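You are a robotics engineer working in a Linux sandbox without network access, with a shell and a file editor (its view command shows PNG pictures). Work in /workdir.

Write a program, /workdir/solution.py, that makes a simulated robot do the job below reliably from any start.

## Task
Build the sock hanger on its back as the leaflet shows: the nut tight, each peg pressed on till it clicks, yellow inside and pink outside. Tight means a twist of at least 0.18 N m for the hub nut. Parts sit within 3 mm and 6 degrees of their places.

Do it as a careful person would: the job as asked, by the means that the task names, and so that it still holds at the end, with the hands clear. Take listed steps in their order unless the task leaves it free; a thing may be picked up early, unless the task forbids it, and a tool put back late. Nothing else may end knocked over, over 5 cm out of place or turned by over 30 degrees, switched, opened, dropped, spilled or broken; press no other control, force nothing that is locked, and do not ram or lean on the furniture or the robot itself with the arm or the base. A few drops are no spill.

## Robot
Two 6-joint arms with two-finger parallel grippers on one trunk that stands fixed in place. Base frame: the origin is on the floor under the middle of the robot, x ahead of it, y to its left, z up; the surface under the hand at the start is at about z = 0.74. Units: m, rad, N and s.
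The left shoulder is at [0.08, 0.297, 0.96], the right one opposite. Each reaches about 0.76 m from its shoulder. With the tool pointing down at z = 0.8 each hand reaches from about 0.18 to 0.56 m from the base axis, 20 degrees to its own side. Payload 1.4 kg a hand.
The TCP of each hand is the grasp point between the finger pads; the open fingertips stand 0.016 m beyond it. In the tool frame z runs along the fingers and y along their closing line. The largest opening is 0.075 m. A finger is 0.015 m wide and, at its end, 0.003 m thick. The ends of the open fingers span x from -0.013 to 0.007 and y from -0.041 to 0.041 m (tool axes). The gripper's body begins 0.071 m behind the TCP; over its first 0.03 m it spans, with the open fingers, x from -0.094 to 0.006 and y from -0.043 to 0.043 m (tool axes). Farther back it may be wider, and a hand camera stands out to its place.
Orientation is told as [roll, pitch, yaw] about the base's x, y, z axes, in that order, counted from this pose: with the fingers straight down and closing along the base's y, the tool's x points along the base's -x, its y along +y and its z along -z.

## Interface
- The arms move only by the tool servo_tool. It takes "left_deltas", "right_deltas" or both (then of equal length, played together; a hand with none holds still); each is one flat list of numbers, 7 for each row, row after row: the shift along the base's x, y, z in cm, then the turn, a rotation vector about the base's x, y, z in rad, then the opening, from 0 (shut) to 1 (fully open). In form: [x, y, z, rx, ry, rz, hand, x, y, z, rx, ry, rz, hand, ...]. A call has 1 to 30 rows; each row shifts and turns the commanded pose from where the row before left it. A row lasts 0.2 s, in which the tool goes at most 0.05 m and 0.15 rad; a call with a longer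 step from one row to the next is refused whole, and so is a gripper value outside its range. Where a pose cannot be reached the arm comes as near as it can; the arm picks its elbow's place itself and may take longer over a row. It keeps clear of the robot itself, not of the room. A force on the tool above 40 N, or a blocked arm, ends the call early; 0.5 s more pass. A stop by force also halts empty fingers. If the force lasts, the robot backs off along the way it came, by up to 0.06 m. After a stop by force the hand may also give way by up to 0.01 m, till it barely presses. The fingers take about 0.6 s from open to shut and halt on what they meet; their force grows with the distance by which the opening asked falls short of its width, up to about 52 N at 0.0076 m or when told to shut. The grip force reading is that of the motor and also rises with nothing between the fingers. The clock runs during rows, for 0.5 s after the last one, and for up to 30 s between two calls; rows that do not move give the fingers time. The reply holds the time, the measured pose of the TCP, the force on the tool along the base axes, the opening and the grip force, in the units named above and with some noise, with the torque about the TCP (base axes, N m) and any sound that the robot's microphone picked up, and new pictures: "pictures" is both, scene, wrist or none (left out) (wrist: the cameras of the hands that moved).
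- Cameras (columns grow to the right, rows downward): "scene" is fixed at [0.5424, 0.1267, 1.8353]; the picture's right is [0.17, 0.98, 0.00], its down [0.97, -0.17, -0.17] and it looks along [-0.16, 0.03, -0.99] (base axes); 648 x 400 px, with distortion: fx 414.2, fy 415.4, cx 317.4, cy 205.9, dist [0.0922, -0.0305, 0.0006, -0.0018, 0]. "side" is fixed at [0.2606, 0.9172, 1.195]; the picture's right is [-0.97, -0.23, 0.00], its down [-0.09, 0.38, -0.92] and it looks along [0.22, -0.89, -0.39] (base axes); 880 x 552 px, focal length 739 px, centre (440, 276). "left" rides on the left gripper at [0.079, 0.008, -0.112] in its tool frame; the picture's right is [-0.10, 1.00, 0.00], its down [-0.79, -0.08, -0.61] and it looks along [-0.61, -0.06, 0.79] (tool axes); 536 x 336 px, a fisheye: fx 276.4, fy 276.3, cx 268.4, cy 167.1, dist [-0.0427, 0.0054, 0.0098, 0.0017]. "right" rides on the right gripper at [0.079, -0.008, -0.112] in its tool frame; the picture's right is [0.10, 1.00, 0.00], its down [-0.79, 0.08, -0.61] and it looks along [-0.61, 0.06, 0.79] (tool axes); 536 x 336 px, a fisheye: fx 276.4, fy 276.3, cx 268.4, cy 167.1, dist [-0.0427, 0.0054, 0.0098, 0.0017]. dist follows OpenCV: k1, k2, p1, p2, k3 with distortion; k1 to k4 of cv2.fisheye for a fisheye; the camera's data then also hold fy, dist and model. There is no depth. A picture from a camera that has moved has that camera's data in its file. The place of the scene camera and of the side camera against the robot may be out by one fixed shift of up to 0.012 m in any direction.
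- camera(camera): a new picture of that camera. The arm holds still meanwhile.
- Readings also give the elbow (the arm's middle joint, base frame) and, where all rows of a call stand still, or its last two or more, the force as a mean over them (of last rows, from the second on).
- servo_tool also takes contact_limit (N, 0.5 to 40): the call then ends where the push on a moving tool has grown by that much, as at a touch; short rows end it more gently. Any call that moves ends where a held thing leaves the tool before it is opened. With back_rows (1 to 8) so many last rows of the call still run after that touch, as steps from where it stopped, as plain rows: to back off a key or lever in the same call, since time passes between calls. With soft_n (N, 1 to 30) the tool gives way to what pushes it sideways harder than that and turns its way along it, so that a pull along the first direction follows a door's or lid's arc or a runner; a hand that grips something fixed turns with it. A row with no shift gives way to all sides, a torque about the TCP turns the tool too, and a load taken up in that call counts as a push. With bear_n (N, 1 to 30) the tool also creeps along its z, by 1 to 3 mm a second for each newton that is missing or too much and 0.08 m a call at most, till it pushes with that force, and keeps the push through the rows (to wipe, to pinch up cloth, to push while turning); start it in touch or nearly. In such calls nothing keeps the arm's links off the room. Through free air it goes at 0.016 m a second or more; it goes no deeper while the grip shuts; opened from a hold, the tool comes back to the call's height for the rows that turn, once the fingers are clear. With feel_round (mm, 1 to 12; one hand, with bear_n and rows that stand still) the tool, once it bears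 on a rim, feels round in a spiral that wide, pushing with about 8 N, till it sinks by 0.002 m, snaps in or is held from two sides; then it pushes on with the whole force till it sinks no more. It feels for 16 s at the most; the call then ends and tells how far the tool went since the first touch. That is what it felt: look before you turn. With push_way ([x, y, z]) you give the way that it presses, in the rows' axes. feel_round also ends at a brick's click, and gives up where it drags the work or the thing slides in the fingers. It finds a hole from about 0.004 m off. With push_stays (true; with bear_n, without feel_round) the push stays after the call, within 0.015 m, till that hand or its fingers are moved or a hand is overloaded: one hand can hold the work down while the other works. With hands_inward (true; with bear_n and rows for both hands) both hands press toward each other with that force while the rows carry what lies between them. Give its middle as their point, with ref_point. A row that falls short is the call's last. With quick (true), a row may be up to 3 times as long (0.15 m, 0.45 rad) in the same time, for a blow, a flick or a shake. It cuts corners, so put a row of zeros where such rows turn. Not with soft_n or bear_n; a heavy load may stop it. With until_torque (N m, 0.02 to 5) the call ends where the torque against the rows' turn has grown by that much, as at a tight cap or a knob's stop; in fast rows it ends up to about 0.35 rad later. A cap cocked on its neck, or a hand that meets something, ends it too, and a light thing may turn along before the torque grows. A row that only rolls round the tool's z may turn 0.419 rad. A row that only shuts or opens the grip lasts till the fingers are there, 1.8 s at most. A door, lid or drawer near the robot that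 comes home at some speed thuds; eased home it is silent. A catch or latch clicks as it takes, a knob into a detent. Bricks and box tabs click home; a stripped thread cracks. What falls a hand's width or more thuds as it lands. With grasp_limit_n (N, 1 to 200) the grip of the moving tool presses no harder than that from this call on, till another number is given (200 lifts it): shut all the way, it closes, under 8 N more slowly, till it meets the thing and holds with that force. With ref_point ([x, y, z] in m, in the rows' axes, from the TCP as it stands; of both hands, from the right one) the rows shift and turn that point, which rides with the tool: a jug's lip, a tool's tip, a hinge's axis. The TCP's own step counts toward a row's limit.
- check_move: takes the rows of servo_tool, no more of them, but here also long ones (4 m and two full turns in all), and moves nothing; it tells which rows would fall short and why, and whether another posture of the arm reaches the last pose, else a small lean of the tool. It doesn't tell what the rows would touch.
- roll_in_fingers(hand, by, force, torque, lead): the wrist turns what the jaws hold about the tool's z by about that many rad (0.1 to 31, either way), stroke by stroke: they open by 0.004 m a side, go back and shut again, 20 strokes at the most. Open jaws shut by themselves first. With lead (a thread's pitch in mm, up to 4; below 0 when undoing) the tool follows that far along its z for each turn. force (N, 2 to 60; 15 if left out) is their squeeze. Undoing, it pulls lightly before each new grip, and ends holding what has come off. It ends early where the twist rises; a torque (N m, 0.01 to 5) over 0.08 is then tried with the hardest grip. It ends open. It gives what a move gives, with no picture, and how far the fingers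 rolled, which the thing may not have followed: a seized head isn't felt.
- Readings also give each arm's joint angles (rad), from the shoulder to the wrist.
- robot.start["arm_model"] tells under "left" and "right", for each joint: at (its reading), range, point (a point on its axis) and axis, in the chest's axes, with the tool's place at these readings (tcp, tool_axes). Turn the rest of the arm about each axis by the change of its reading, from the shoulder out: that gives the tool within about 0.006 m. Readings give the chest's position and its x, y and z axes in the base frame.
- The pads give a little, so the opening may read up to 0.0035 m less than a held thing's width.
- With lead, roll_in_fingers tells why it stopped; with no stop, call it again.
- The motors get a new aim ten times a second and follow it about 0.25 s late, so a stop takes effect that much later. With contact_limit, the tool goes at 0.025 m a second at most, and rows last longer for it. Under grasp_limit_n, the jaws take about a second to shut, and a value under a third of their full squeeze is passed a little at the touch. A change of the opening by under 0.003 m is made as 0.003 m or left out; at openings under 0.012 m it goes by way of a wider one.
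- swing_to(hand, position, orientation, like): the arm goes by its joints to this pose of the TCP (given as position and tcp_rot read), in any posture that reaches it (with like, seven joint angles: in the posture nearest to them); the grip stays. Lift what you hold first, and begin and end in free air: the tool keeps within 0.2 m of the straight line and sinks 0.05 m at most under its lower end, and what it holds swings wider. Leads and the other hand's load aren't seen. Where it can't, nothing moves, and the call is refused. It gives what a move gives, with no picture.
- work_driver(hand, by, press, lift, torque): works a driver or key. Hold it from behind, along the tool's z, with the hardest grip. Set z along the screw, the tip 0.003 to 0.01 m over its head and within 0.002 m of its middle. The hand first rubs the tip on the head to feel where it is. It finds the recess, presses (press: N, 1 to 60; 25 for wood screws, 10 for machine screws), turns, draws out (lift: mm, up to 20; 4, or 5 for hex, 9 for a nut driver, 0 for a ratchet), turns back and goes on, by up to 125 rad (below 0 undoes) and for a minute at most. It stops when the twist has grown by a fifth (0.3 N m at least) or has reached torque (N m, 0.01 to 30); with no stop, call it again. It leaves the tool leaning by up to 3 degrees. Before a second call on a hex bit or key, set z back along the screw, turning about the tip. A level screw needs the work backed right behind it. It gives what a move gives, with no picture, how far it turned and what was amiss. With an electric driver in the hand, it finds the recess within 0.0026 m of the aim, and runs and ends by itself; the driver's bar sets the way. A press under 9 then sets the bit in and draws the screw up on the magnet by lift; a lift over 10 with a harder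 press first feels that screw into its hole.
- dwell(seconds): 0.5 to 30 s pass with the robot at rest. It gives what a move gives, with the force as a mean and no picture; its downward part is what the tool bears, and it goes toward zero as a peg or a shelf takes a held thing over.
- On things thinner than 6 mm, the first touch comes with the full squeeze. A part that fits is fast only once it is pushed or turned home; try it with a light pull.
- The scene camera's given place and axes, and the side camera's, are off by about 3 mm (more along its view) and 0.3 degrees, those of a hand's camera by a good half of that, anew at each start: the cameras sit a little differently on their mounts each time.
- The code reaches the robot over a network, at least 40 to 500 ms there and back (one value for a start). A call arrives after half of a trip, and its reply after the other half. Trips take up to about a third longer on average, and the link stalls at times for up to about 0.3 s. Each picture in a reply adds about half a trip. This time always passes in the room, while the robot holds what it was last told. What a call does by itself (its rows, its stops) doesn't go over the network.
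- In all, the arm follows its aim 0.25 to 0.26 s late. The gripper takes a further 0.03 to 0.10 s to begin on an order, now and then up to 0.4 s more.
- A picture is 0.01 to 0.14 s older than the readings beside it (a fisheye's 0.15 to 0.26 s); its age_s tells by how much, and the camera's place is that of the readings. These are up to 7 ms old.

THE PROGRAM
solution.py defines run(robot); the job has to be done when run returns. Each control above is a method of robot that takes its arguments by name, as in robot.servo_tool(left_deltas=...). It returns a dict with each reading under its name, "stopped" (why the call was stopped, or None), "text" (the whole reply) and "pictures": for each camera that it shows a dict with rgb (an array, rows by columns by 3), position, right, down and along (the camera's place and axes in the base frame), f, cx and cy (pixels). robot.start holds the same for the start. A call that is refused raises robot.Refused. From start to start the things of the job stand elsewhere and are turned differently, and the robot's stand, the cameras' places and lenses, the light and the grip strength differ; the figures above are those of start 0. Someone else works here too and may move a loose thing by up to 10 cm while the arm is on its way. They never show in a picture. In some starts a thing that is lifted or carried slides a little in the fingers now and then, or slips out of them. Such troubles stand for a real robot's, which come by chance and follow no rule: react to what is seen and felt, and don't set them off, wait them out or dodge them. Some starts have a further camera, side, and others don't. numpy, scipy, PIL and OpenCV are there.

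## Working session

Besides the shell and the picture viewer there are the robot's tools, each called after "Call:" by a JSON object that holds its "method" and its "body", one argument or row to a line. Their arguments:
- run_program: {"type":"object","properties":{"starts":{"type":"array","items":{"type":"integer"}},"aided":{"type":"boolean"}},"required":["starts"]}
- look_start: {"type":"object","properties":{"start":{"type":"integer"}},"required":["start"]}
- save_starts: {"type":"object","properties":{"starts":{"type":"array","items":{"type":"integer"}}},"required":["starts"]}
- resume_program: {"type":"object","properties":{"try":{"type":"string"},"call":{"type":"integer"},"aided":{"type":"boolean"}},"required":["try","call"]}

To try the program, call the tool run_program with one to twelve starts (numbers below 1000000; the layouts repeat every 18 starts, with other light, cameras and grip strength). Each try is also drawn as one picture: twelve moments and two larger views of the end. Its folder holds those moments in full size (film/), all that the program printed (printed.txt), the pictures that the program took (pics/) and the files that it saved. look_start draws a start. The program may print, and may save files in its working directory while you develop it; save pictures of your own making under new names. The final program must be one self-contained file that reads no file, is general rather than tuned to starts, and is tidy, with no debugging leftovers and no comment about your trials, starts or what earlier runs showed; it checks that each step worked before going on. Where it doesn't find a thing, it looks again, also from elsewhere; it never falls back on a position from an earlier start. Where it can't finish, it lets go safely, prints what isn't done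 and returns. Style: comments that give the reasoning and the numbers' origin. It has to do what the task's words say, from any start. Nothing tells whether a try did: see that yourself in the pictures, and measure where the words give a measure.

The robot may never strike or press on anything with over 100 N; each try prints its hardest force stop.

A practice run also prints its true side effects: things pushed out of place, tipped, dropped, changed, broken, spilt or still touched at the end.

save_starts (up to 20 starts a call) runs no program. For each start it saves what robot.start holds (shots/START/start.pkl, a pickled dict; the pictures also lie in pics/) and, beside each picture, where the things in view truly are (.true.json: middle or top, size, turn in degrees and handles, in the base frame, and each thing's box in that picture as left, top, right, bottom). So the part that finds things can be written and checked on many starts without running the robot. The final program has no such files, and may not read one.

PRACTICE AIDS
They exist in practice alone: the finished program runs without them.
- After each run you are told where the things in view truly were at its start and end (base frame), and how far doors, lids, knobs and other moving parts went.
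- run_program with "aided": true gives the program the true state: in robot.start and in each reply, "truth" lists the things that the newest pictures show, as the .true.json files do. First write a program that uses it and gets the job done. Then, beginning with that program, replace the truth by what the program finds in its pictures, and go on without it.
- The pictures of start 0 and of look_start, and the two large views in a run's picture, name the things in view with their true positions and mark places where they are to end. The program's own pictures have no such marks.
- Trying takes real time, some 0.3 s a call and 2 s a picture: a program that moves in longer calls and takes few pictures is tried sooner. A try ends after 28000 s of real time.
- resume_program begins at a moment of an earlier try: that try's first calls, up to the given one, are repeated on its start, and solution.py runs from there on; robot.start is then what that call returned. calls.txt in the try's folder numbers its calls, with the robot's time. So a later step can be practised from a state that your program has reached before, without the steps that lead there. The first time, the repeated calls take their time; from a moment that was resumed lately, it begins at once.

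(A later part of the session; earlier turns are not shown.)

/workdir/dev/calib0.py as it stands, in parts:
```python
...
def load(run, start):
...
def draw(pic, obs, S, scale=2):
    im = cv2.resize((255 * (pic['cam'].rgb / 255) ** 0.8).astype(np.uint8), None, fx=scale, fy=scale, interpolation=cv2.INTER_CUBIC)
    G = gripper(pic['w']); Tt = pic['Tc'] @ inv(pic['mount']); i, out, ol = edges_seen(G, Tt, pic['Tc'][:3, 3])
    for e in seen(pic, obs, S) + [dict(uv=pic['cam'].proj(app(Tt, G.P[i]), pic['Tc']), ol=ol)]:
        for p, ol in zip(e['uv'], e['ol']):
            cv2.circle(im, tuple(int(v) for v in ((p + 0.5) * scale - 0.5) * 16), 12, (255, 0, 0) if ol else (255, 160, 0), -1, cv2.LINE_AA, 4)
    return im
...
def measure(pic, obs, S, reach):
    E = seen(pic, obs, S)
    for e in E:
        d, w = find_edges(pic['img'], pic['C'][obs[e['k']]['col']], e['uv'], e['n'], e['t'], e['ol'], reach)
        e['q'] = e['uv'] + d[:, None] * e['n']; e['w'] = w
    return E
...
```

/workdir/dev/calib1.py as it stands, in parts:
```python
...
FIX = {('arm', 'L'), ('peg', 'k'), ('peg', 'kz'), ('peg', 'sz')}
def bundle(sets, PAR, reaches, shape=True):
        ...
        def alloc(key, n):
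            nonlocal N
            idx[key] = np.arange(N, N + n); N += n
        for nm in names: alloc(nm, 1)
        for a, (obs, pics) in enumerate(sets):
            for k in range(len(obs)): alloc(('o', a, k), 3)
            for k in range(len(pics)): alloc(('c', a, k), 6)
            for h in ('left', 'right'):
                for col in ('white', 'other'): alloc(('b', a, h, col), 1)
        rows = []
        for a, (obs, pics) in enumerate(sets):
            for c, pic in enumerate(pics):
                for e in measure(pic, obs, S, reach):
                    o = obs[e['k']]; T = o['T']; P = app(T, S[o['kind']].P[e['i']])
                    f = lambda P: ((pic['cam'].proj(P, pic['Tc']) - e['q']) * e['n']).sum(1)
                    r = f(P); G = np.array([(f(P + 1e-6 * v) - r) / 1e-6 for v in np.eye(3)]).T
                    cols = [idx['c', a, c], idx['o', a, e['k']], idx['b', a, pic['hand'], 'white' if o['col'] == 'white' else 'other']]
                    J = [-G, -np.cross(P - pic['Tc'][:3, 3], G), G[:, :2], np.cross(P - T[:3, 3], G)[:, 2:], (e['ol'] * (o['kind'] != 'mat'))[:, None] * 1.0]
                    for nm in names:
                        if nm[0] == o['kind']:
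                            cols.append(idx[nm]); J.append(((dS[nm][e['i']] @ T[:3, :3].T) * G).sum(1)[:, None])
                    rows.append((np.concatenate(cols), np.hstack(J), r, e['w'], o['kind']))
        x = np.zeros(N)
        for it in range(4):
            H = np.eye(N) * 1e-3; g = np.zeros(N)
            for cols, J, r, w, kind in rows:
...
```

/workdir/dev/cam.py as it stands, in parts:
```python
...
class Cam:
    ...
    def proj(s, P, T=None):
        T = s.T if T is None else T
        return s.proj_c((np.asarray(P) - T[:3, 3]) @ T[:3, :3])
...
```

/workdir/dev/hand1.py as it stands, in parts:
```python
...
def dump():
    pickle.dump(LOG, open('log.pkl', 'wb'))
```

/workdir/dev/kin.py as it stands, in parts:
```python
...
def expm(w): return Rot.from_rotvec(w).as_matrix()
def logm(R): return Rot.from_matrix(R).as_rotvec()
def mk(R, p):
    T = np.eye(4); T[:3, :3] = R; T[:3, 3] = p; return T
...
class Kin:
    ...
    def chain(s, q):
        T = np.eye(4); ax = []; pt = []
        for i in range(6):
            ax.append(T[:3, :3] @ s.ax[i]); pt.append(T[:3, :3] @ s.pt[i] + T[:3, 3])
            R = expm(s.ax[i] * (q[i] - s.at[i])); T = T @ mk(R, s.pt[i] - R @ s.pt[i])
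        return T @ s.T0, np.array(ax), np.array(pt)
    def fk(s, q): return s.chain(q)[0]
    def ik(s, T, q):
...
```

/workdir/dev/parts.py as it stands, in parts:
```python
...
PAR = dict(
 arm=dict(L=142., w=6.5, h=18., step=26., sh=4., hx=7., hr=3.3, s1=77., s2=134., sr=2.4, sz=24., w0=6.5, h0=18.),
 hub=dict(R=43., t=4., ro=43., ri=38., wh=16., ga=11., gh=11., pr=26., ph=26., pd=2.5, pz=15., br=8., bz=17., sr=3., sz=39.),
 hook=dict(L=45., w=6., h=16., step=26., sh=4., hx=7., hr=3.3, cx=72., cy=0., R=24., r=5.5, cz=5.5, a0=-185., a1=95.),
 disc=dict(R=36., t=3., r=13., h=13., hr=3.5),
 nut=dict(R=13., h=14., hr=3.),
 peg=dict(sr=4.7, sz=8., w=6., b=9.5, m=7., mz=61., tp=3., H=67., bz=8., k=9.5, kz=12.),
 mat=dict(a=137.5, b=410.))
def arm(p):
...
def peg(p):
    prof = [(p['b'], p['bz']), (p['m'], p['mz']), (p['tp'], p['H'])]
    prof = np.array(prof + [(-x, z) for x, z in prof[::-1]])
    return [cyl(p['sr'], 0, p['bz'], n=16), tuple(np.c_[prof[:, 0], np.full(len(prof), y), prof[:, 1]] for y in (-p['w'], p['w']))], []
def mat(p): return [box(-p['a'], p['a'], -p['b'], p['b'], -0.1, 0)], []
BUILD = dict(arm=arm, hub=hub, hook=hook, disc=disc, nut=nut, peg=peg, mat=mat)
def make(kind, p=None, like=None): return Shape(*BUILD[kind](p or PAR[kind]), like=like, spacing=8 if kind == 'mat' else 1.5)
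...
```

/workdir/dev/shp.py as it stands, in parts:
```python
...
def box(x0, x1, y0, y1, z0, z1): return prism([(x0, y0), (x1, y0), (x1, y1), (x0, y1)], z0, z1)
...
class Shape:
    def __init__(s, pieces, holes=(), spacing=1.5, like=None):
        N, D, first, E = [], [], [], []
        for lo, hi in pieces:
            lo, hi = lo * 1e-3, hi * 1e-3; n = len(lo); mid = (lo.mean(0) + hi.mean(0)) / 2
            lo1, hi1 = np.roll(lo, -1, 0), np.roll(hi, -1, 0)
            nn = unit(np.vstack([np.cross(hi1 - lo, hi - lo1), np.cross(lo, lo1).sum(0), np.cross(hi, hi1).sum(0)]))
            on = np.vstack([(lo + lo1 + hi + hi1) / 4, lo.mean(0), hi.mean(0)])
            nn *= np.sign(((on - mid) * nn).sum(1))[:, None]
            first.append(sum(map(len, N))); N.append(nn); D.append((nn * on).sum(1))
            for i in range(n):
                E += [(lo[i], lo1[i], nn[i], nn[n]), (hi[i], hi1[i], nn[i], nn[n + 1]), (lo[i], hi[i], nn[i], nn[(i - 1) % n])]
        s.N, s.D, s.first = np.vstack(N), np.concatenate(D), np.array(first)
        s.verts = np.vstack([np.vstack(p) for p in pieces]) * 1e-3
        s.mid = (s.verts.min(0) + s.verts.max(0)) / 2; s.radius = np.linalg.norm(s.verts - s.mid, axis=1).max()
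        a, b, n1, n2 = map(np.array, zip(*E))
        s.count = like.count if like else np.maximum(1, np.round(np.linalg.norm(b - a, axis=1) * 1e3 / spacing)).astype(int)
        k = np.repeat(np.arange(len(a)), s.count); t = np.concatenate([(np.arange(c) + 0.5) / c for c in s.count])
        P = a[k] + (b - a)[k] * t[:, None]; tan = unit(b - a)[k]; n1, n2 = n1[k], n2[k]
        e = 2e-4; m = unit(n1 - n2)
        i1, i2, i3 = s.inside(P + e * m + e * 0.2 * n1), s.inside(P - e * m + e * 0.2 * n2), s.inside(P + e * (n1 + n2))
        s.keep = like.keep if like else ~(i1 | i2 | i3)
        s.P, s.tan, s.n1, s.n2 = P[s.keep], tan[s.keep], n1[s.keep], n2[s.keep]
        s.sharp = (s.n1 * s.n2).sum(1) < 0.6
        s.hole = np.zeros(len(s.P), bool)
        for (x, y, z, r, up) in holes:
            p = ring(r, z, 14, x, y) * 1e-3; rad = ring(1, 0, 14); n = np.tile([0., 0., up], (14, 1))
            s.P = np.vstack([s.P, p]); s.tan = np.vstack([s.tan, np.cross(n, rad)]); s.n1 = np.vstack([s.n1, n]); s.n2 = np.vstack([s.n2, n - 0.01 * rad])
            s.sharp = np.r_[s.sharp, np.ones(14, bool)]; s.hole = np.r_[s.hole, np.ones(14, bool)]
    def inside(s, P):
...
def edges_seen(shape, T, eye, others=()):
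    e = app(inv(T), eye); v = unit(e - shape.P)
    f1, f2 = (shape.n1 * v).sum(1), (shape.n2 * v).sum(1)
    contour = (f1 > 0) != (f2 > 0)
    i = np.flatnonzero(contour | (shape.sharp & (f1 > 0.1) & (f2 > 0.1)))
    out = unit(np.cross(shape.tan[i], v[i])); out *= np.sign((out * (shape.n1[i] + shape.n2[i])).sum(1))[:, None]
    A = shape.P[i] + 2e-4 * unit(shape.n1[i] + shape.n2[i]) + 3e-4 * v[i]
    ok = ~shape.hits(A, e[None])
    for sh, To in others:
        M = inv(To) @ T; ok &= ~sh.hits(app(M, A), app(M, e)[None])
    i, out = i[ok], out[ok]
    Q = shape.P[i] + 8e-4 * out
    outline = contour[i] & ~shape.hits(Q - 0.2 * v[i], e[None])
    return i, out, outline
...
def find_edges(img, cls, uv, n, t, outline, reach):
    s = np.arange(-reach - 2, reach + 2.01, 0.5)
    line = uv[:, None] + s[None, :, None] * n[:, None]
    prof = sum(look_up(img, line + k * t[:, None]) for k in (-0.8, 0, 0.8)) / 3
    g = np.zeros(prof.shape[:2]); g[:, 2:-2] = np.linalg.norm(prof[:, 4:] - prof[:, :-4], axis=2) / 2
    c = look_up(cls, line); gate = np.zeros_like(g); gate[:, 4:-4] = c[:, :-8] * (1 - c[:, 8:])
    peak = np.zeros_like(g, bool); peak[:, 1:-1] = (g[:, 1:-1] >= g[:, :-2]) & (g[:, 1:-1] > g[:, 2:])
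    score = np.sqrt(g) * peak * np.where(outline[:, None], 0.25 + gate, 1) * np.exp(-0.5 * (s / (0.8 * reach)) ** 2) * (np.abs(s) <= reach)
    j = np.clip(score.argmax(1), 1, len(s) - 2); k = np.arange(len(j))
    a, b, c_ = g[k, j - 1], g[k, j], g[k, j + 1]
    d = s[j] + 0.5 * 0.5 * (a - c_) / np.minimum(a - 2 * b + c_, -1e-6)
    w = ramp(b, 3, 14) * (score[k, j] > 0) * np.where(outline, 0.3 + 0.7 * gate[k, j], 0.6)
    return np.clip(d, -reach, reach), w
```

View /workdir/v/a.png

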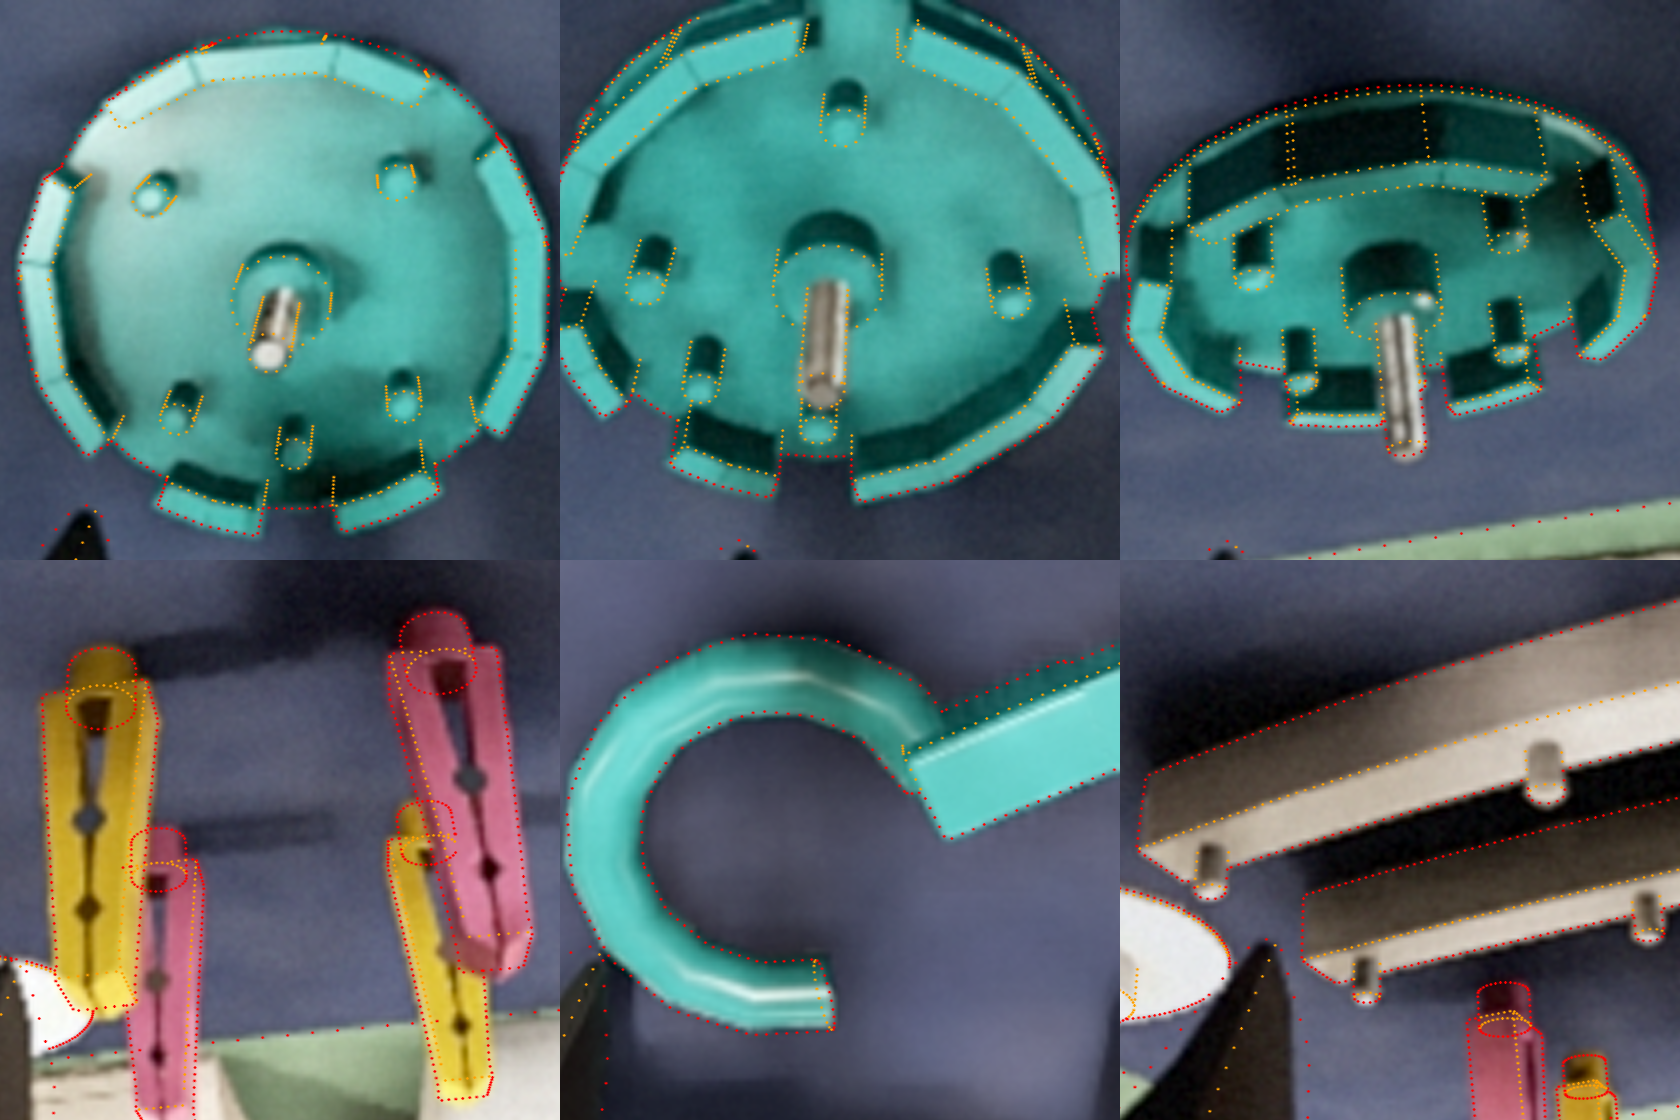

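```bash
cd /workdir/dev; python3 - <<'EOF'
import re
s=open('parts.py').read()
s=s.replace("def mat(p): return [box(-p['a'], p['a'], -p['b'], p['b'], -0.1, 0)], []","def mat(p): return [box(-p['a'], p['a'], -p['b'], p['b'], p['z'] - 0.1, p['z'])], []").replace("mat=dict(a=137.5, b=410.)","mat=dict(a=135.5, b=406., z=0.)")
open('parts.py','w').write(s)
s=open('shp.py').read()
s=s.replace("""        s.keep = like.keep if like else ~(i1 | i2 | i3)
        s.P, s.tan, s.n1, s.n2 = P[s.keep], tan[s.keep], n1[s.keep], n2[s.keep]
""","""        s.keep = like.keep if like else ~(i1 | i2 | i3)
        s.cc = like.cc if like else (i3 & (i1 != i2), i1)
        cc, i1 = s.cc
        n1, n2 = np.where((cc & i1)[:, None], -n1, n1), np.where((cc & ~i1)[:, None], -n2, n2)
        kp = s.keep | cc
        s.P, s.tan, s.n1, s.n2 = P[kp], tan[kp], n1[kp], n2[kp]; s.concave = cc[kp]
""").replace("s.sharp = np.r_[s.sharp, np.ones(14, bool)];","s.concave = np.r_[s.concave, np.zeros(14, bool)]; s.sharp = np.r_[s.sharp, np.ones(14, bool)];").replace("contour = (f1 > 0) != (f2 > 0)","contour = ((f1 > 0) != (f2 > 0)) & ~shape.concave")
open('shp.py','w').write(s)
EOF
cat > calib2.py <<'EOF'
from calib1 import *
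sets, P = pickle.load(open('sets1.pkl', 'rb'))
PAR['arm'].update(h=16., h0=16., s1=75., s2=131., hr=3., sr=2.5); PAR['hub'].update(t=3., wh=16., ga=10., gh=10., pr=27., ph=27., pd=2.8, pz=15., bz=15., yk=39., y0=0.3, ri=37.5, ro=42.5)
PAR['hook'].update(L=50., w=6.5, a1=79., a0=-183., R=24.8, cx=72.4); PAR['disc'].update(r=15., hr=3.); PAR['peg'].update(sr=5., bz=10., m=5.5, mz=62., tp=3.)
FIX |= {('arm', 'sz'), ('hub', 'sz'), ('disc', 'h'), ('nut', 'h'), ('hook', 'h'), ('peg', 'H')}
for obs, pics in sets:
    for p in pics: p['Tc'][2, 3] += 0.002
bundle(sets, PAR, (3, 3, 2.5, 2, 2, 2, 2))
pickle.dump((sets, PAR), open('sets2.pkl', 'wb'))
S = {k: make(k) for k in PAR}
def crop(a, i, x, y, s=140): return draw(sets[a][1][i], sets[a][0], S, 4)[y * 4:(y + s) * 4, x * 4:(x + s) * 4]
cv2.imwrite('/workdir/v/a.png', np.vstack([np.hstack([crop(0, 1, 175, 10), crop(0, 2, 150, 0), crop(0, 4, 170, 0)]), np.hstack([crop(1, 9, 195, 35), crop(0, 10, 205, 0), crop(1, 5, 160, 40)])])[..., ::-1])
EOF
time python3 calib2.py
```

```text
3 {'arm': 0.222, 'hub': 0.523, 'hook': 0.418, 'disc': 0.341, 'nut': 0.431, 'peg': 0.33, 'mat': 0.165} [-0.31  0.03 -0.94 -0.02 -0.41 -0.01 -0.35 -0.21]
3 {'arm': 0.216, 'hub': 0.52, 'hook': 0.432, 'disc': 0.336, 'nut': 0.481, 'peg': 0.323, 'mat': 0.164} [-0.29 -0.02 -0.93 -0.1  -0.36 -0.08 -0.31 -0.23]
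2.5 {'arm': 0.21, 'hub': 0.501, 'hook': 0.418, 'disc': 0.326, 'nut': 0.474, 'peg': 0.305, 'mat': 0.156} [-0.27  0.   -0.86 -0.08 -0.34 -0.06 -0.3  -0.19]
2 {'arm': 0.204, 'hub': 0.476, 'hook': 0.393, 'disc': 0.31, 'nut': 0.456, 'peg': 0.287, 'mat': 0.148} [-0.25  0.05 -0.77 -0.   -0.32 -0.01 -0.28 -0.13]
2 {'arm': 0.204, 'hub': 0.465, 'hook': 0.394, 'disc': 0.309, 'nut': 0.458, 'peg': 0.286, 'mat': 0.145} [-0.24  0.06 -0.74  0.02 -0.31  0.01 -0.28 -0.12]
2 {'arm': 0.204, 'hub': 0.451, 'hook': 0.396, 'disc': 0.308, 'nut': 0.457, 'peg': 0.286, 'mat': 0.144} [-0.24  0.07 -0.73  0.02 -0.31  0.02 -0.28 -0.11]
2 {'arm': 0.205, 'hub': 0.443, 'hook': 0.397, 'disc': 0.309, 'nut': 0.458, 'peg': 0.286, 'mat': 0.143} [-0.24  0.07 -0.71  0.02 -0.31  0.02 -0.28 -0.1 ]
arm =dict(L=142.0, w=6.7, h=15.0, step=25.6, sh=3.6, hx=6.9, hr=3.0, s1=74.9, s2=131.0, sr=2.3, sz=24.0, w0=6.8, h0=15.4),
hub =dict(R=43.8, t=3.3, ro=42.7, ri=37.4, wh=14.3, ga=9.9, gh=10.0, pr=27.0, ph=26.8, pd=2.9, pz=13.9, br=8.0, bz=13.7, sr=2.9, sz=39.0, yk=38.2, y0=0.4),
hook =dict(L=50.1, w=6.3, h=16.0, step=25.6, sh=3.9, hx=6.6, hr=3.3, cx=72.7, cy=-0.4, R=24.8, r=5.6, cz=4.7, a0=-181.8, a1=79.3),
disc =dict(R=36.4, t=2.0, r=14.7, h=13.0, hr=3.0),
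nut =dict(R=12.8, h=14.0, hr=3.0),
peg =dict(sr=6.0, sz=8.0, w=6.0, b=9.3, m=4.9, mz=62.1, tp=4.5, H=67.0, bz=10.0, k=9.5, kz=12.0),
mat =dict(a=136.7, b=406.8, z=-1.2),
real	0m12.150s
user	0m22.093s
sys	0m1.099s
```

View /workdir/v/a.png

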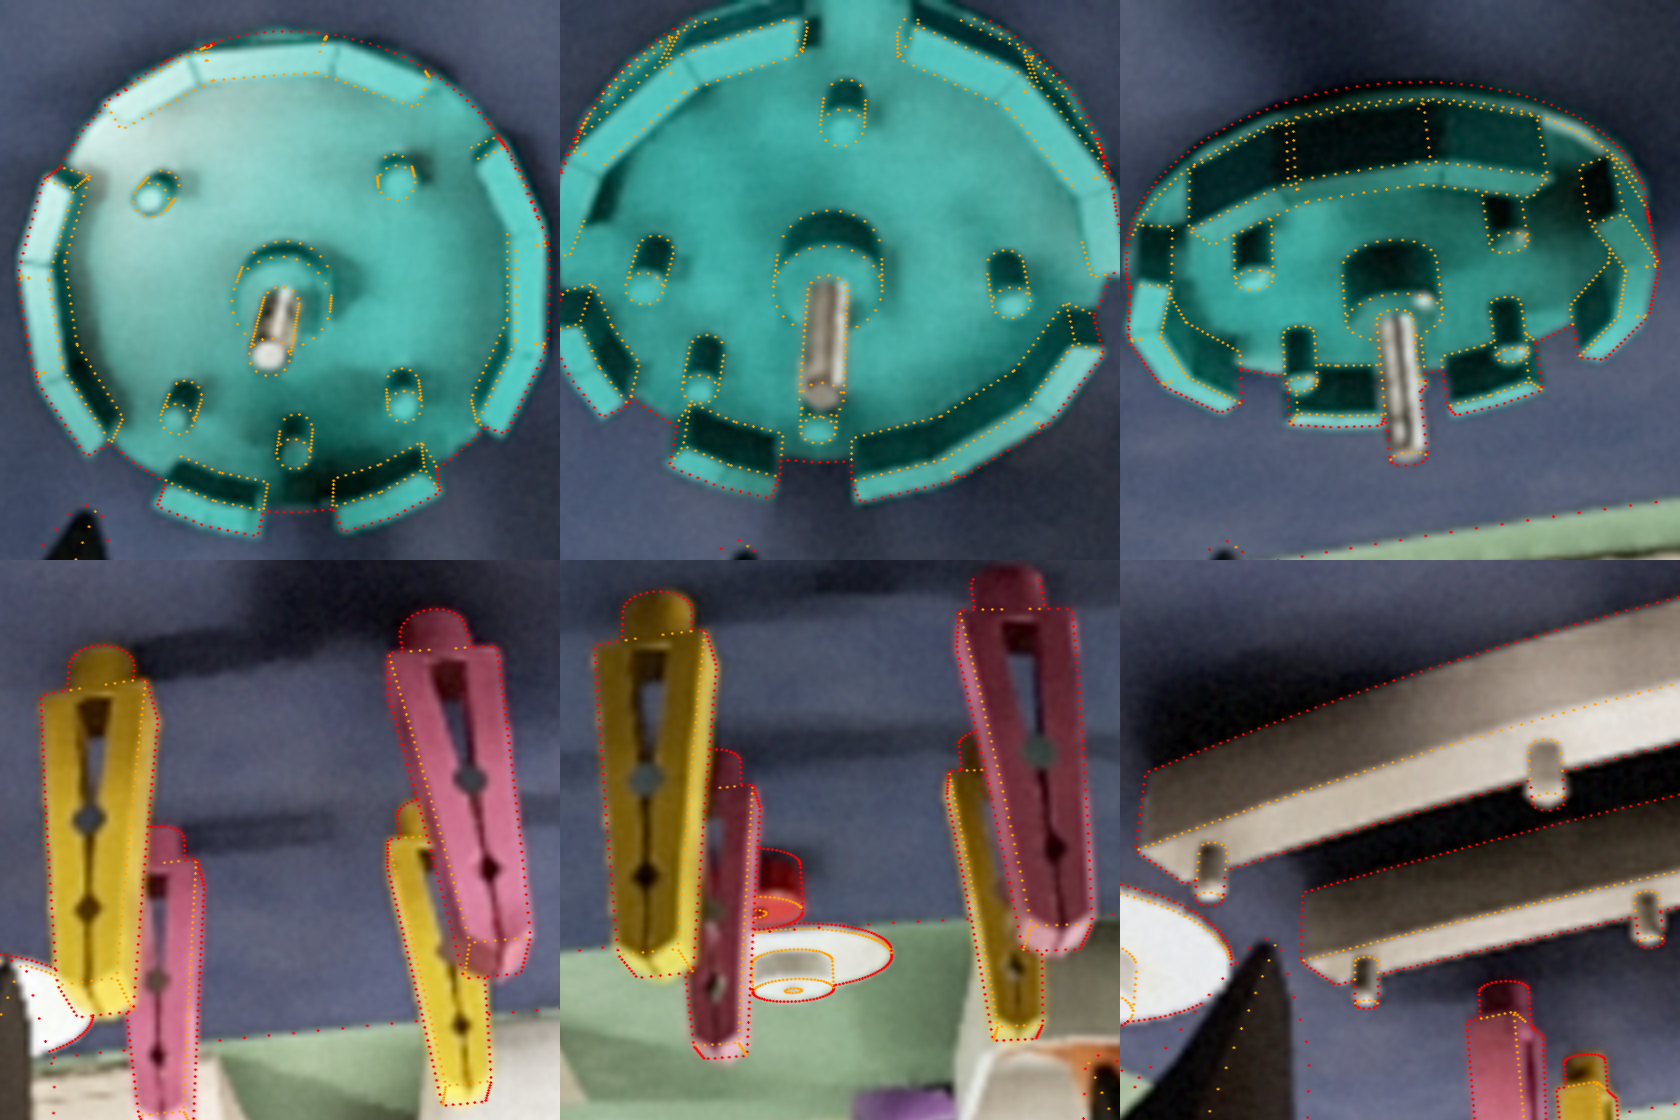

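```bash
cd /workdir/dev; python3 - <<'EOF'
s=open('shp.py').read()
s=s.replace("    return np.clip(d, -reach, reach), w\n","""    lum = prof @ np.float32([0.3, 0.59, 0.11]); a, b = lum[k, np.maximum(j - 3, 0)], lum[k, np.minimum(j + 3, len(s) - 1)]
    return np.clip(d, -reach, reach), w, (a - b) / (a + b + 1)
""")
open('shp.py','w').write(s)
s=open('calib0.py').read()
s=s.replace("d, w = find_edges","d, w, e['con'] = find_edges")
open('calib0.py','w').write(s)
s=open('calib1.py').read()
s=s.replace("for col in ('white', 'other'): alloc","for col in ('other',): alloc").replace("'white' if o['col'] == 'white' else 'other'","'other'").replace("(e['ol'] * (o['kind'] != 'mat'))[:, None] * 1.0","e['con'][:, None]")
open('calib1.py','w').write(s)
s=open('parts.py').read()
s=s.replace("prof = [(p['b'], p['bz']), (p['m'], p['mz']), (p['tp'], p['H'])]","prof = [(p['b'], p['bz']), (p['m'], p['mz']), (p['tp'], p['H'])]")
open('parts.py','w').write(s)
EOF
cat > calib3.py <<'EOF'
from calib1 import *
import copy
sets0, P = pickle.load(open('sets2.pkl', 'rb'))
for gam in (1.0, 1.5):
    sets = copy.deepcopy(sets0)
    for k in P: PAR[k].update(P[k])
    PAR['peg'].update(m=6., mz=63., tp=3., sr=5.5)
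    for obs, pics in sets:
        for p in pics: p['img'] = (p['img'] / 100) ** gam * 100
    bundle(sets, PAR, (3, 2.5, 2, 2, 2, 2, 2, 2, 2))
    if gam == 1: pickle.dump((sets, PAR), open('sets3.pkl', 'wb'))
EOF
time python3 calib3.py | grep -v '^[23]' ; python3 calib3.py | grep '^2 ' | sed -n '7p;14p'
```

```text
arm =dict(L=142.0, w=6.3, h=14.1, step=25.9, sh=3.4, hx=6.8, hr=3.3, s1=75.0, s2=131.2, sr=2.4, sz=21.9, w0=6.4, h0=14.6),
hub =dict(R=43.8, t=1.8, ro=42.5, ri=37.6, wh=13.6, ga=10.4, gh=10.4, pr=27.0, ph=26.8, pd=3.0, pz=13.2, br=8.0, bz=13.3, sr=3.1, sz=36.3, yk=37.2, y0=0.8),
hook =dict(L=50.2, w=6.2, h=14.6, step=25.3, sh=3.0, hx=6.5, hr=3.5, cx=72.8, cy=-0.4, R=24.9, r=5.5, cz=3.6, a0=-180.8, a1=78.9),
disc =dict(R=35.9, t=0.7, r=14.6, h=10.9, hr=3.2),
nut =dict(R=12.8, h=12.0, hr=3.3),
peg =dict(sr=6.2, sz=8.0, w=5.9, b=9.2, m=4.6, mz=64.7, tp=0.8, H=67.3, bz=9.2, k=9.5, kz=12.0),
mat =dict(a=137.1, b=407.3, z=-2.0),
arm =dict(L=142.0, w=6.3, h=14.1, step=25.9, sh=3.4, hx=6.8, hr=3.3, s1=75.1, s2=131.2, sr=2.4, sz=21.9, w0=6.4, h0=14.6),
hub =dict(R=43.8, t=1.7, ro=42.5, ri=37.6, wh=13.6, ga=10.4, gh=10.3, pr=27.0, ph=26.8, pd=3.0, pz=13.2, br=8.0, bz=13.3, sr=3.1, sz=36.2, yk=37.4, y0=0.7),
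hook =dict(L=50.3, w=6.2, h=14.6, step=25.3, sh=3.1, hx=6.6, hr=3.5, cx=72.8, cy=-0.5, R=24.8, r=5.6, cz=3.6, a0=-181.7, a1=78.8),
disc =dict(R=35.9, t=0.7, r=14.6, h=10.9, hr=3.3),
nut =dict(R=12.7, h=12.0, hr=3.3),
peg =dict(sr=6.2, sz=8.0, w=5.8, b=9.2, m=4.7, mz=64.8, tp=0.8, H=67.3, bz=9.3, k=9.5, kz=12.0),
mat =dict(a=137.1, b=407.2, z=-2.1),
2 {'arm': 0.162, 'hub': 0.416, 'hook': 0.37, 'disc': 0.227, 'nut': 0.268, 'peg': 0.226, 'mat': 0.157} [0.62 0.38 0.49 0.38]
2 {'arm': 0.163, 'hub': 0.425, 'hook': 0.383, 'disc': 0.235, 'nut': 0.264, 'peg': 0.223, 'mat': 0.161} [0.27 0.11 0.18 0.17]
real	0m30.934s
user	0m57.091s
sys	0m2.012s
```

```bash
cd /workdir/dev; cat > t.py <<'EOF'
from calib1 import *
sets, P = pickle.load(open('sets3.pkl', 'rb'))
for k in P: PAR[k].update(P[k])
S = {k: make(k) for k in PAR}
def crop(a, i, kind, n=0, s=66, sc=6, off=(0,0,0)):
    obs, pics = sets[a]; o = [o for o in obs if o['kind'] == kind][n]
    x, y = (pics[i]['cam'].proj(app(o['T'], S[kind].mid+off), pics[i]['Tc']) - s / 2).astype(int).clip(0)
    return draw(pics[i], obs, S, sc)[y * sc:(y + s) * sc, x * sc:(x + s) * sc]
cv2.imwrite('/workdir/v/a.png', np.vstack([np.hstack([crop(1, 8, 'nut'), crop(1, 9, 'nut'), crop(1, 1, 'disc', off=(0,0.025,0)), crop(0, 12, 'disc')]), np.hstack([crop(1, 5, 'arm', 1, off=(-0.058,0,0)), crop(1, 14, 'hook', off=(-0.035,0,0)), crop(0, 4, 'hub', off=(-0.03,0.02,-0.015)), crop(1, 9, 'peg', 0,off=(0,0,-0.025))])])[..., ::-1])
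EOF
python3 t.py
```

```text
(no output)
```

View /workdir/v/a.png

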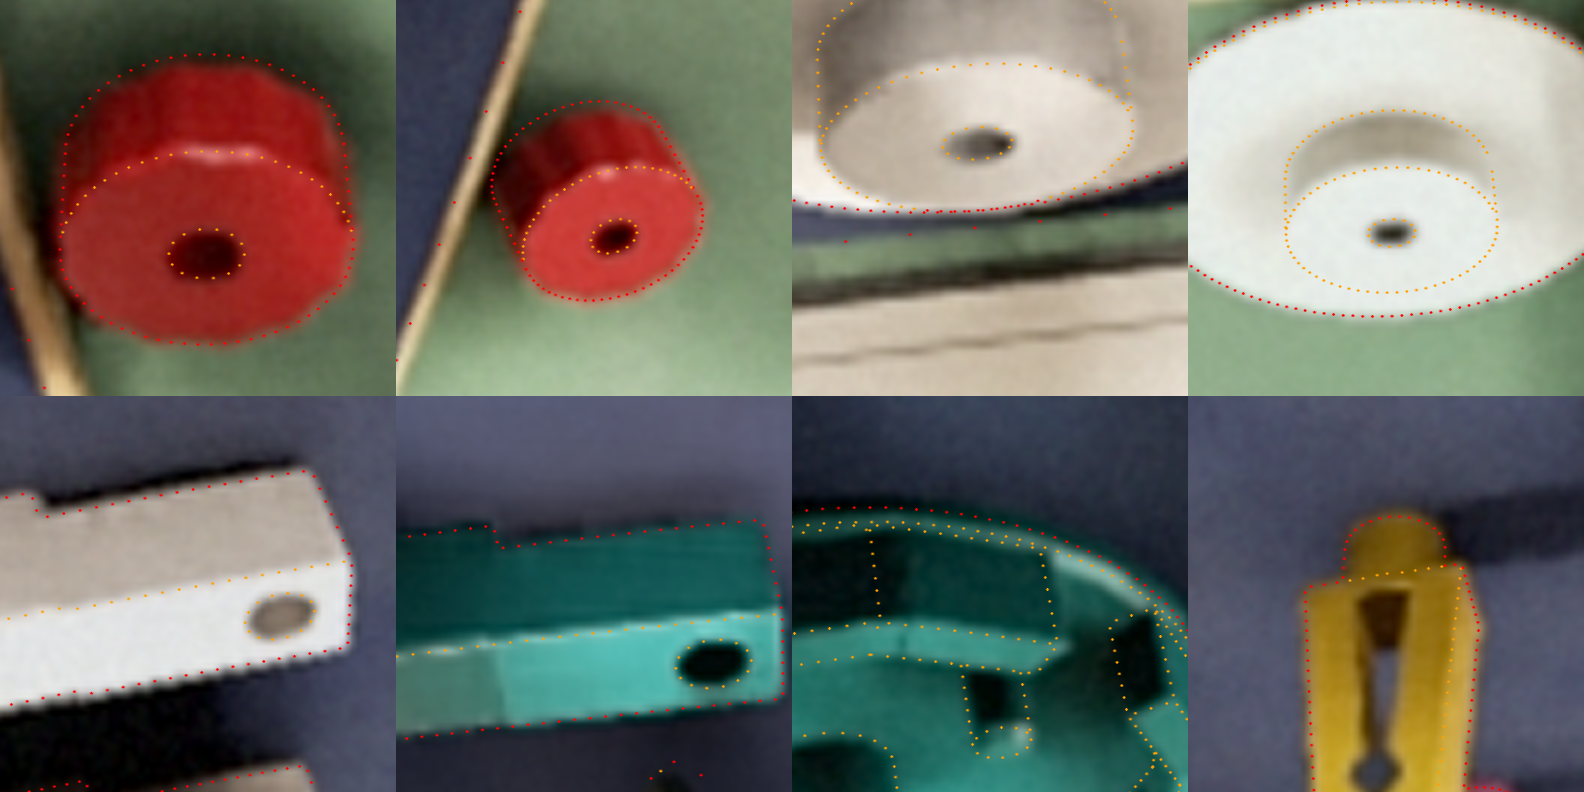

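```bash
cd /workdir/dev; cat > errfit.py <<'EOF'
from calib1 import *
from scipy.optimize import least_squares
sets, P = pickle.load(open('sets3.pkl', 'rb'))
def torques(K, q):
    T, ax, pt = K.chain(q)
    # masses roughly: upper arm, forearm, wrist, gripper
    ms = [(1, 1.2, (pt[1] + pt[2]) / 2), (2, 0.9, (pt[2] + pt[3]) / 2), (3, 0.4, (pt[3] + pt[4]) / 2), (4, 0.4, pt[5]), (5, 0.7, T[:3, 3] - 0.09 * T[:3, 2] - 0.02 * T[:3, 0])]
    return np.array([sum(ax[i] @ np.cross(c - pt[i], [0, 0, -9.81 * m]) for j, m, c in ms if j >= i) for i in range(6)])
for a, st, h in ((0, 0, 'left'), (1, 3, 'left'), (1, 3, 'right')):
    s = pickle.load(open(f'/workdir/shots/{st}/start.pkl', 'rb')); K = Kin(s['arm_model'][h], np.array(s['chest position']))
    pics = [p for p in sets[a][1] if p['hand'] == h]
    if h == 'right': pics = pics[:-3]
    M = np.mean([p['mount'] for p in pics], 0); M = mk(Rot.from_matrix(M[:3, :3]).as_matrix(), M[:3, 3])
    for p in pics: p['qq'] = K.ik(p['cam'].T @ inv(M), p['q'])[0]; p['tau'] = torques(K, p['qq'])
    for name, use in (('offsets', 0), ('offsets+sag', 1)):
        def res(x, raw=False):
            out = []
            for p in pics:
                T = K.fk(p['qq'] + x[:6] + use * x[12:18] * p['tau']) @ M @ mk(expm(x[9:12]), x[6:9])
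                d = np.r_[T[:3, 3] - p['Tc'][:3, 3] - [0, 0, 0.002], logm(T[:3, :3] @ p['Tc'][:3, :3].T)]
                if raw:
                    Ta, Tb = T @ inv(M), p['Tc'] @ inv(M); out.append(np.r_[(Ta[:3, 3] - Tb[:3, 3] - [0, 0, 0.002]) * 1e3, np.degrees(d[3:])])
                else: out.append(np.linalg.solve(np.linalg.cholesky(p['cov'] * 1 + np.diag([3e-4 ** 2] * 3 + [2e-3 ** 2] * 3)), d))
            return np.array(out) if raw else np.r_[np.ravel(out), x[6:9] / 0.0017, x[9:12] / 0.003, x[12:18] / 0.02]
        r = least_squares(res, np.zeros(18), loss='soft_l1')
        print(st, h, name, 'off deg', np.degrees(r.x[:6]), 'mount', r.x[6:9] * 1e3, np.degrees(r.x[9:12]), 'sag deg/Nm', np.degrees(r.x[12:]))
        e = res(r.x, True); print('  rms', np.sqrt((e ** 2).mean(0)))
    print(np.c_[e, [p['tau'] for p in pics], [np.degrees(np.sqrt(np.diag(p['cov'])[3:].max())) for p in pics]])
EOF
python3 errfit.py
```

```text
0 left offsets off deg [-0.81  2.19 -3.36  4.95 -0.4  -1.84] mount [-3.06  1.49  5.24] [ 0.17 -0.02  0.03] sag deg/Nm [0. 0. 0. 0. 0. 0.]
  rms [3.54 5.9  2.96 0.32 0.15 0.1 ]
0 left offsets+sag off deg [-0.6   4.22 -6.81  4.85 -0.63 -1.68] mount [-1.04  2.18  5.55] [-0.04  0.19  0.18] sag deg/Nm [-0.   -0.22  0.75  0.11 -2.42  0.02]
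  rms [2.98 5.72 1.43 0.33 0.29 0.16]
[[ -5.48  -3.96  -0.44  -0.52  -0.16  -0.     0.    10.7    4.69  -0.05   0.06  -0.     0.05]
 [ -4.26  -3.9   -0.67  -0.58  -0.36   0.07   0.    10.72   4.59  -0.06   0.06  -0.     0.05]
 [ -2.26  -0.15   0.47  -0.22  -0.16  -0.07   0.     8.92   4.42   0.12  -0.04   0.     0.05]
 [ -5.81 -10.08   0.17  -0.7   -0.1   -0.03   0.     9.     4.62   0.36   0.02   0.     0.08]
 [ -0.28  -8.47   2.4    0.05   0.08   0.24   0.     6.35   4.36   0.97  -0.16  -0.     0.03]
 [ -0.32   0.66  -0.94  -0.01   0.39   0.02   0.     7.31   4.86   0.41  -0.    -0.     0.06]
 [  2.42  -0.14  -0.62  -0.    -0.06  -0.09   0.     7.56   4.33   0.41  -0.    -0.     0.06]
 [ -0.65   9.53   0.02   0.34   0.11   0.31   0.     7.56   4.     0.08  -0.04  -0.     0.07]
 [ -0.59  -0.26  -0.73   0.01   0.45  -0.11   0.     7.28   4.92   0.4   -0.     0.     0.06]
 [ -0.23   6.48  -0.     0.2   -0.03  -0.07   0.     7.8    4.73   0.39   0.01   0.     0.04]
 [ -0.24   8.66   3.45  -0.16   0.45  -0.34   0.     4.68   4.66   1.13   0.13  -0.     0.04]
 [ -3.7    2.43   0.78   0.25  -0.49  -0.15   0.    10.89   5.2    0.41   0.01  -0.     0.1 ]
 [ -2.76   2.73   2.38   0.16  -0.32  -0.17   0.    10.68   5.37   0.83   0.04  -0.     0.18]]
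3 left offsets off deg [ 0.68  0.92 -1.58  2.33  2.12  0.87] mount [-1.3   1.44  3.1 ] [ 0.01 -0.01  0.02] sag deg/Nm [0. 0. 0. 0. 0. 0.]
  rms [2.02 2.24 1.67 0.14 0.24 0.1 ]
3 left offsets+sag off deg [ 0.65  1.62 -1.36  2.42  2.1   0.84] mount [-1.31  0.87  3.48] [0.01 0.01 0.04] sag deg/Nm [ 0.   -0.09 -0.11  0.53 -0.51 -0.36]
  rms [1.14 2.38 1.02 0.19 0.38 0.11]
[[-1.57 -1.06  1.08 -0.37 -1.07  0.03  0.   10.85  4.47 -0.08  0.03  0.    0.34]
 [-0.4  -3.37  0.32 -0.04 -0.08 -0.11  0.    7.24  3.95  0.81 -0.05 -0.    0.09]
 [-1.26 -3.89 -0.02 -0.14  0.1  -0.13  0.    6.38  4.35 -0.08  0.05  0.    0.05]
 [ 0.27  1.43 -1.09 -0.14  0.07  0.16  0.    6.04  3.66  0.07  0.16 -0.    0.11]
 [-2.81 -2.78 -0.85 -0.26 -0.12 -0.04  0.    9.25  4.05 -0.55 -0.13  0.08  0.06]
 [-1.24  0.33  0.51  0.14 -0.09 -0.07  0.    6.67  3.5  -0.19 -0.19  0.    0.06]
 [-0.01  2.08 -0.47  0.22  0.01 -0.1   0.    7.05  4.19 -0.07 -0.06  0.    0.07]
 [-0.78  3.44 -0.55  0.3  -0.14  0.05  0.    7.82  3.74 -0.07 -0.06  0.    0.06]
 [-0.06  3.12  0.04 -0.01  0.09 -0.22  0.    5.45  3.41  0.49  0.05  0.    0.08]
 [-0.21  0.19  2.54 -0.02  0.69 -0.08  0.    2.3   4.71  0.83  0.02  0.    0.05]
 [ 1.11  2.04  1.35  0.2   0.18  0.03  0.    4.49  4.25  0.11 -0.17 -0.    0.07]
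 [-0.14  0.28 -0.45  0.04 -0.08  0.05  0.    7.67  4.33 -0.08 -0.01  0.    0.07]]
3 right offsets off deg [-0.42 -0.22  0.73 -0.4  -0.3  -1.42] mount [-1.22 -0.16 -2.3 ] [0.19 0.06 0.08] sag deg/Nm [0. 0. 0. 0. 0. 0.]
  rms [0.8  1.25 1.43 1.28 0.26 0.28]
3 right offsets+sag off deg [-0.36  0.62 -2.15 -0.46 -0.33 -1.38] mount [-1.56  0.21 -1.62] [0.09 0.07 0.09] sag deg/Nm [-0.   -0.1   0.69  0.08 -0.97 -0.01]
  rms [0.56 1.11 1.41 1.29 0.18 0.27]
[[-0.62 -1.05 -0.59 -0.39  0.46 -0.05  0.   10.49  4.48 -0.08  0.05  0.    0.24]
 [ 0.38 -1.43  1.54  3.29  0.09 -0.05  0.   10.33  4.35 -0.04 -0.12 -0.    0.13]
 [-0.38  1.11 -1.81 -0.65  0.01  0.07  0.    8.72  4.2   0.26  0.1   0.    0.05]
 [-0.03  0.91  0.38  0.39  0.02 -0.02  0.    9.48  4.32 -0.02  0.13 -0.    0.06]
 [-0.17  1.6   2.77  0.04  0.03  0.15  0.   10.17  4.43 -0.08  0.01 -0.    0.14]
 [ 1.2  -0.65  0.03  0.04 -0.09 -0.68  0.    7.76  4.46  0.54 -0.01  0.    0.05]
 [ 0.14 -0.72 -0.25 -0.32 -0.03 -0.06  0.   10.92  4.67 -0.08  0.01  0.    0.06]]
```

```bash
cd /workdir/dev; cat > errfit2.py <<'EOF'
from calib1 import *
from scipy.optimize import least_squares
sets, P = pickle.load(open('sets3.pkl', 'rb'))
for a, st, h in ((0, 0, 'left'), (1, 3, 'left')):
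    s = pickle.load(open(f'/workdir/shots/{st}/start.pkl', 'rb')); K = Kin(s['arm_model'][h], np.array(s['chest position']))
    pics = [p for p in sets[a][1] if p['hand'] == h]
    M = np.mean([p['mount'] for p in pics], 0); M = mk(Rot.from_matrix(M[:3, :3]).as_matrix(), M[:3, 3])
    for p in pics: p['qq'] = K.ik(p['cam'].T @ inv(M), p['q'])[0]
    def models(name, x, q):
        T0 = K.fk(q); T = K.fk(q + x[:6])
        if name == 'shift': T[:3, 3] += x[12:15]
        if name == 'sep': T[:3, 3] = K.fk(q + x[15:21])[:3, 3]
        if name == 'sep+shift': T[:3, 3] = K.fk(q + x[15:21])[:3, 3] + x[12:15]
        if name == 'scaled': T[:3, 3] = T0[:3, 3] + (T[:3, 3] - T0[:3, 3]) * x[15] * 10 + x[12:15]
        if name == 'toolrot': T = K.fk(q + x[:6]) @ mk(expm(x[15:18]), [0, 0, 0])
        if name == 'baserot': T = mk(expm(x[15:18]), x[12:15]) @ T
        return T
    for name in ('shift', 'sep', 'sep+shift', 'scaled', 'toolrot', 'baserot'):
        def res(x, raw=False):
            out = []
            for p in pics:
                T = models(name, x, p['qq']) @ M @ mk(expm(x[9:12]), x[6:9])
                d = np.r_[T[:3, 3] - p['Tc'][:3, 3] - [0, 0, 0.002], logm(T[:3, :3] @ p['Tc'][:3, :3].T)]
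                if raw:
                    Ta, Tb = T @ inv(M), p['Tc'] @ inv(M); out.append(np.r_[(Ta[:3, 3] - Tb[:3, 3] - [0, 0, 0.002]) * 1e3, np.degrees(d[3:])])
                else: out.append(np.linalg.solve(np.linalg.cholesky(p['cov'] * 1 + np.diag([3e-4 ** 2] * 3 + [2e-3 ** 2] * 3)), d))
            return np.array(out) if raw else np.r_[np.ravel(out), x[6:9] / 0.0017, x[9:12] / 0.003, x[12:] / 0.1, x[:6] / 0.1]
        r = least_squares(res, np.zeros(21), loss='soft_l1')
        e = res(r.x, True)
        print(st, h, name, 'rms', np.sqrt((e ** 2).mean(0)), '\n     off', np.degrees(r.x[:6]), 'mount', r.x[6:9] * 1e3, np.degrees(r.x[9:12]), 'shift', r.x[12:15] * 1e3, np.degrees(r.x[15:]))
EOF
python3 errfit2.py
```

```text
0 left shift rms [0.71 0.56 0.52 0.28 0.18 0.1 ] 
     off [-0.71 -0.24  1.12  3.26 -0.27 -1.76] mount [ 0.15 -2.04  0.9 ] [-0.14 -0.06 -0.05] shift [20.19 -4.15  1.73] [0. 0. 0. 0. 0. 0.]
0 left sep rms [1.86 6.71 4.41 0.27 0.16 0.12] 
     off [-0.24  1.3   1.3   1.3  -0.47 -1.35] mount [-0.08 -2.3   6.78] [0.06 0.14 0.1 ] shift [0. 0. 0.] [-4.35  0.24 -0.51  1.57 -8.56  1.43]
0 left sep+shift rms [0.54 0.59 0.37 0.28 0.15 0.1 ] 
     off [-0.16  1.32  1.32  1.32 -0.27 -1.21] mount [ 0.15 -0.67  0.27] [-0.01  0.04  0.03] shift [20.47 -4.79  2.92] [-0.7   0.51  0.5   3.88  0.   -1.34]
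0 left scaled rms [0.56 0.55 0.36 0.28 0.15 0.1 ] 
     off [-0.63  0.36  0.46  3.2  -0.25 -1.67] mount [-0.06 -0.65  0.22] [-0.05 -0.06 -0.04] shift [20.59 -4.41  2.67] [6.91 0.   0.   0.   0.   0.  ]
0 left toolrot rms [3.42 5.89 2.98 0.41 0.16 0.11] 
     off [-0.82  2.04 -3.15  4.62 -0.44  1.73] mount [-0.36  0.3   4.94] [-0.01 -0.01  0.  ] shift [0. 0. 0.] [-0.09  0.45  3.63  0.    0.    0.  ]
0 left baserot rms [0.6  0.45 0.45 0.07 0.15 0.1 ] 
     off [-0.68  0.82  0.93  3.1  -0.36 -1.82] mount [ 0.09 -1.17  0.64] [ 0.17 -0.01 -0.01] shift [36.36 -6.09  0.35] [-0.11 -1.04  0.07  0.    0.    0.  ]
3 left shift rms [0.47 0.66 0.55 0.14 0.25 0.1 ] 
     off [ 0.54 -0.14  0.31  1.52  2.16  0.75] mount [0.59 0.91 0.05] [-0.03 -0.04 -0.05] shift [ 9.26 -2.31 -0.66] [0. 0. 0. 0. 0. 0.]
3 left sep rms [1.81 2.15 1.79 0.14 0.23 0.11] 
     off [0.77 0.58 0.58 0.58 2.19 0.94] mount [0.13 1.13 2.95] [ 0.   -0.03 -0.03] shift [ 0. -0.  0.] [ 0.18  0.28 -0.79  1.36  1.21  2.5 ]
3 left sep+shift rms [0.42 0.67 0.5  0.14 0.23 0.1 ] 
     off [0.82 0.57 0.57 0.57 2.11 1.03] mount [0.06 1.02 0.28] [-0.03  0.02  0.01] shift [ 9.18 -3.06 -0.88] [ 0.48 -0.05  0.12  1.79  2.23  0.01]
3 left scaled rms [0.45 0.64 0.5  0.14 0.25 0.1 ] 
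     off [ 0.57 -0.04  0.18  1.53  2.14  0.77] mount [0.68 0.9  0.03] [-0.02 -0.02 -0.03] shift [ 9.44 -2.51 -0.61] [6.28 0.   0.   0.   0.   0.  ]
3 left toolrot rms [2.02 2.24 1.67 0.14 0.24 0.1 ] 
     off [ 0.67  0.91 -1.57  2.31  2.12  2.34] mount [-0.21  1.24  3.01] [-0.03 -0.01  0.  ] shift [-0. -0.  0.] [-0.02  0.05  1.5   0.    0.    0.  ]
3 left baserot rms [0.39 0.62 0.55 0.12 0.24 0.09] 
     off [0.14 0.29 0.2  1.53 2.25 0.69] mount [ 0.57  1.1  -0.06] [0.05 0.02 0.  ] shift [13.67 -4.73 -0.72] [-0.17 -0.42 -0.39  0.    0.    0.  ]
```

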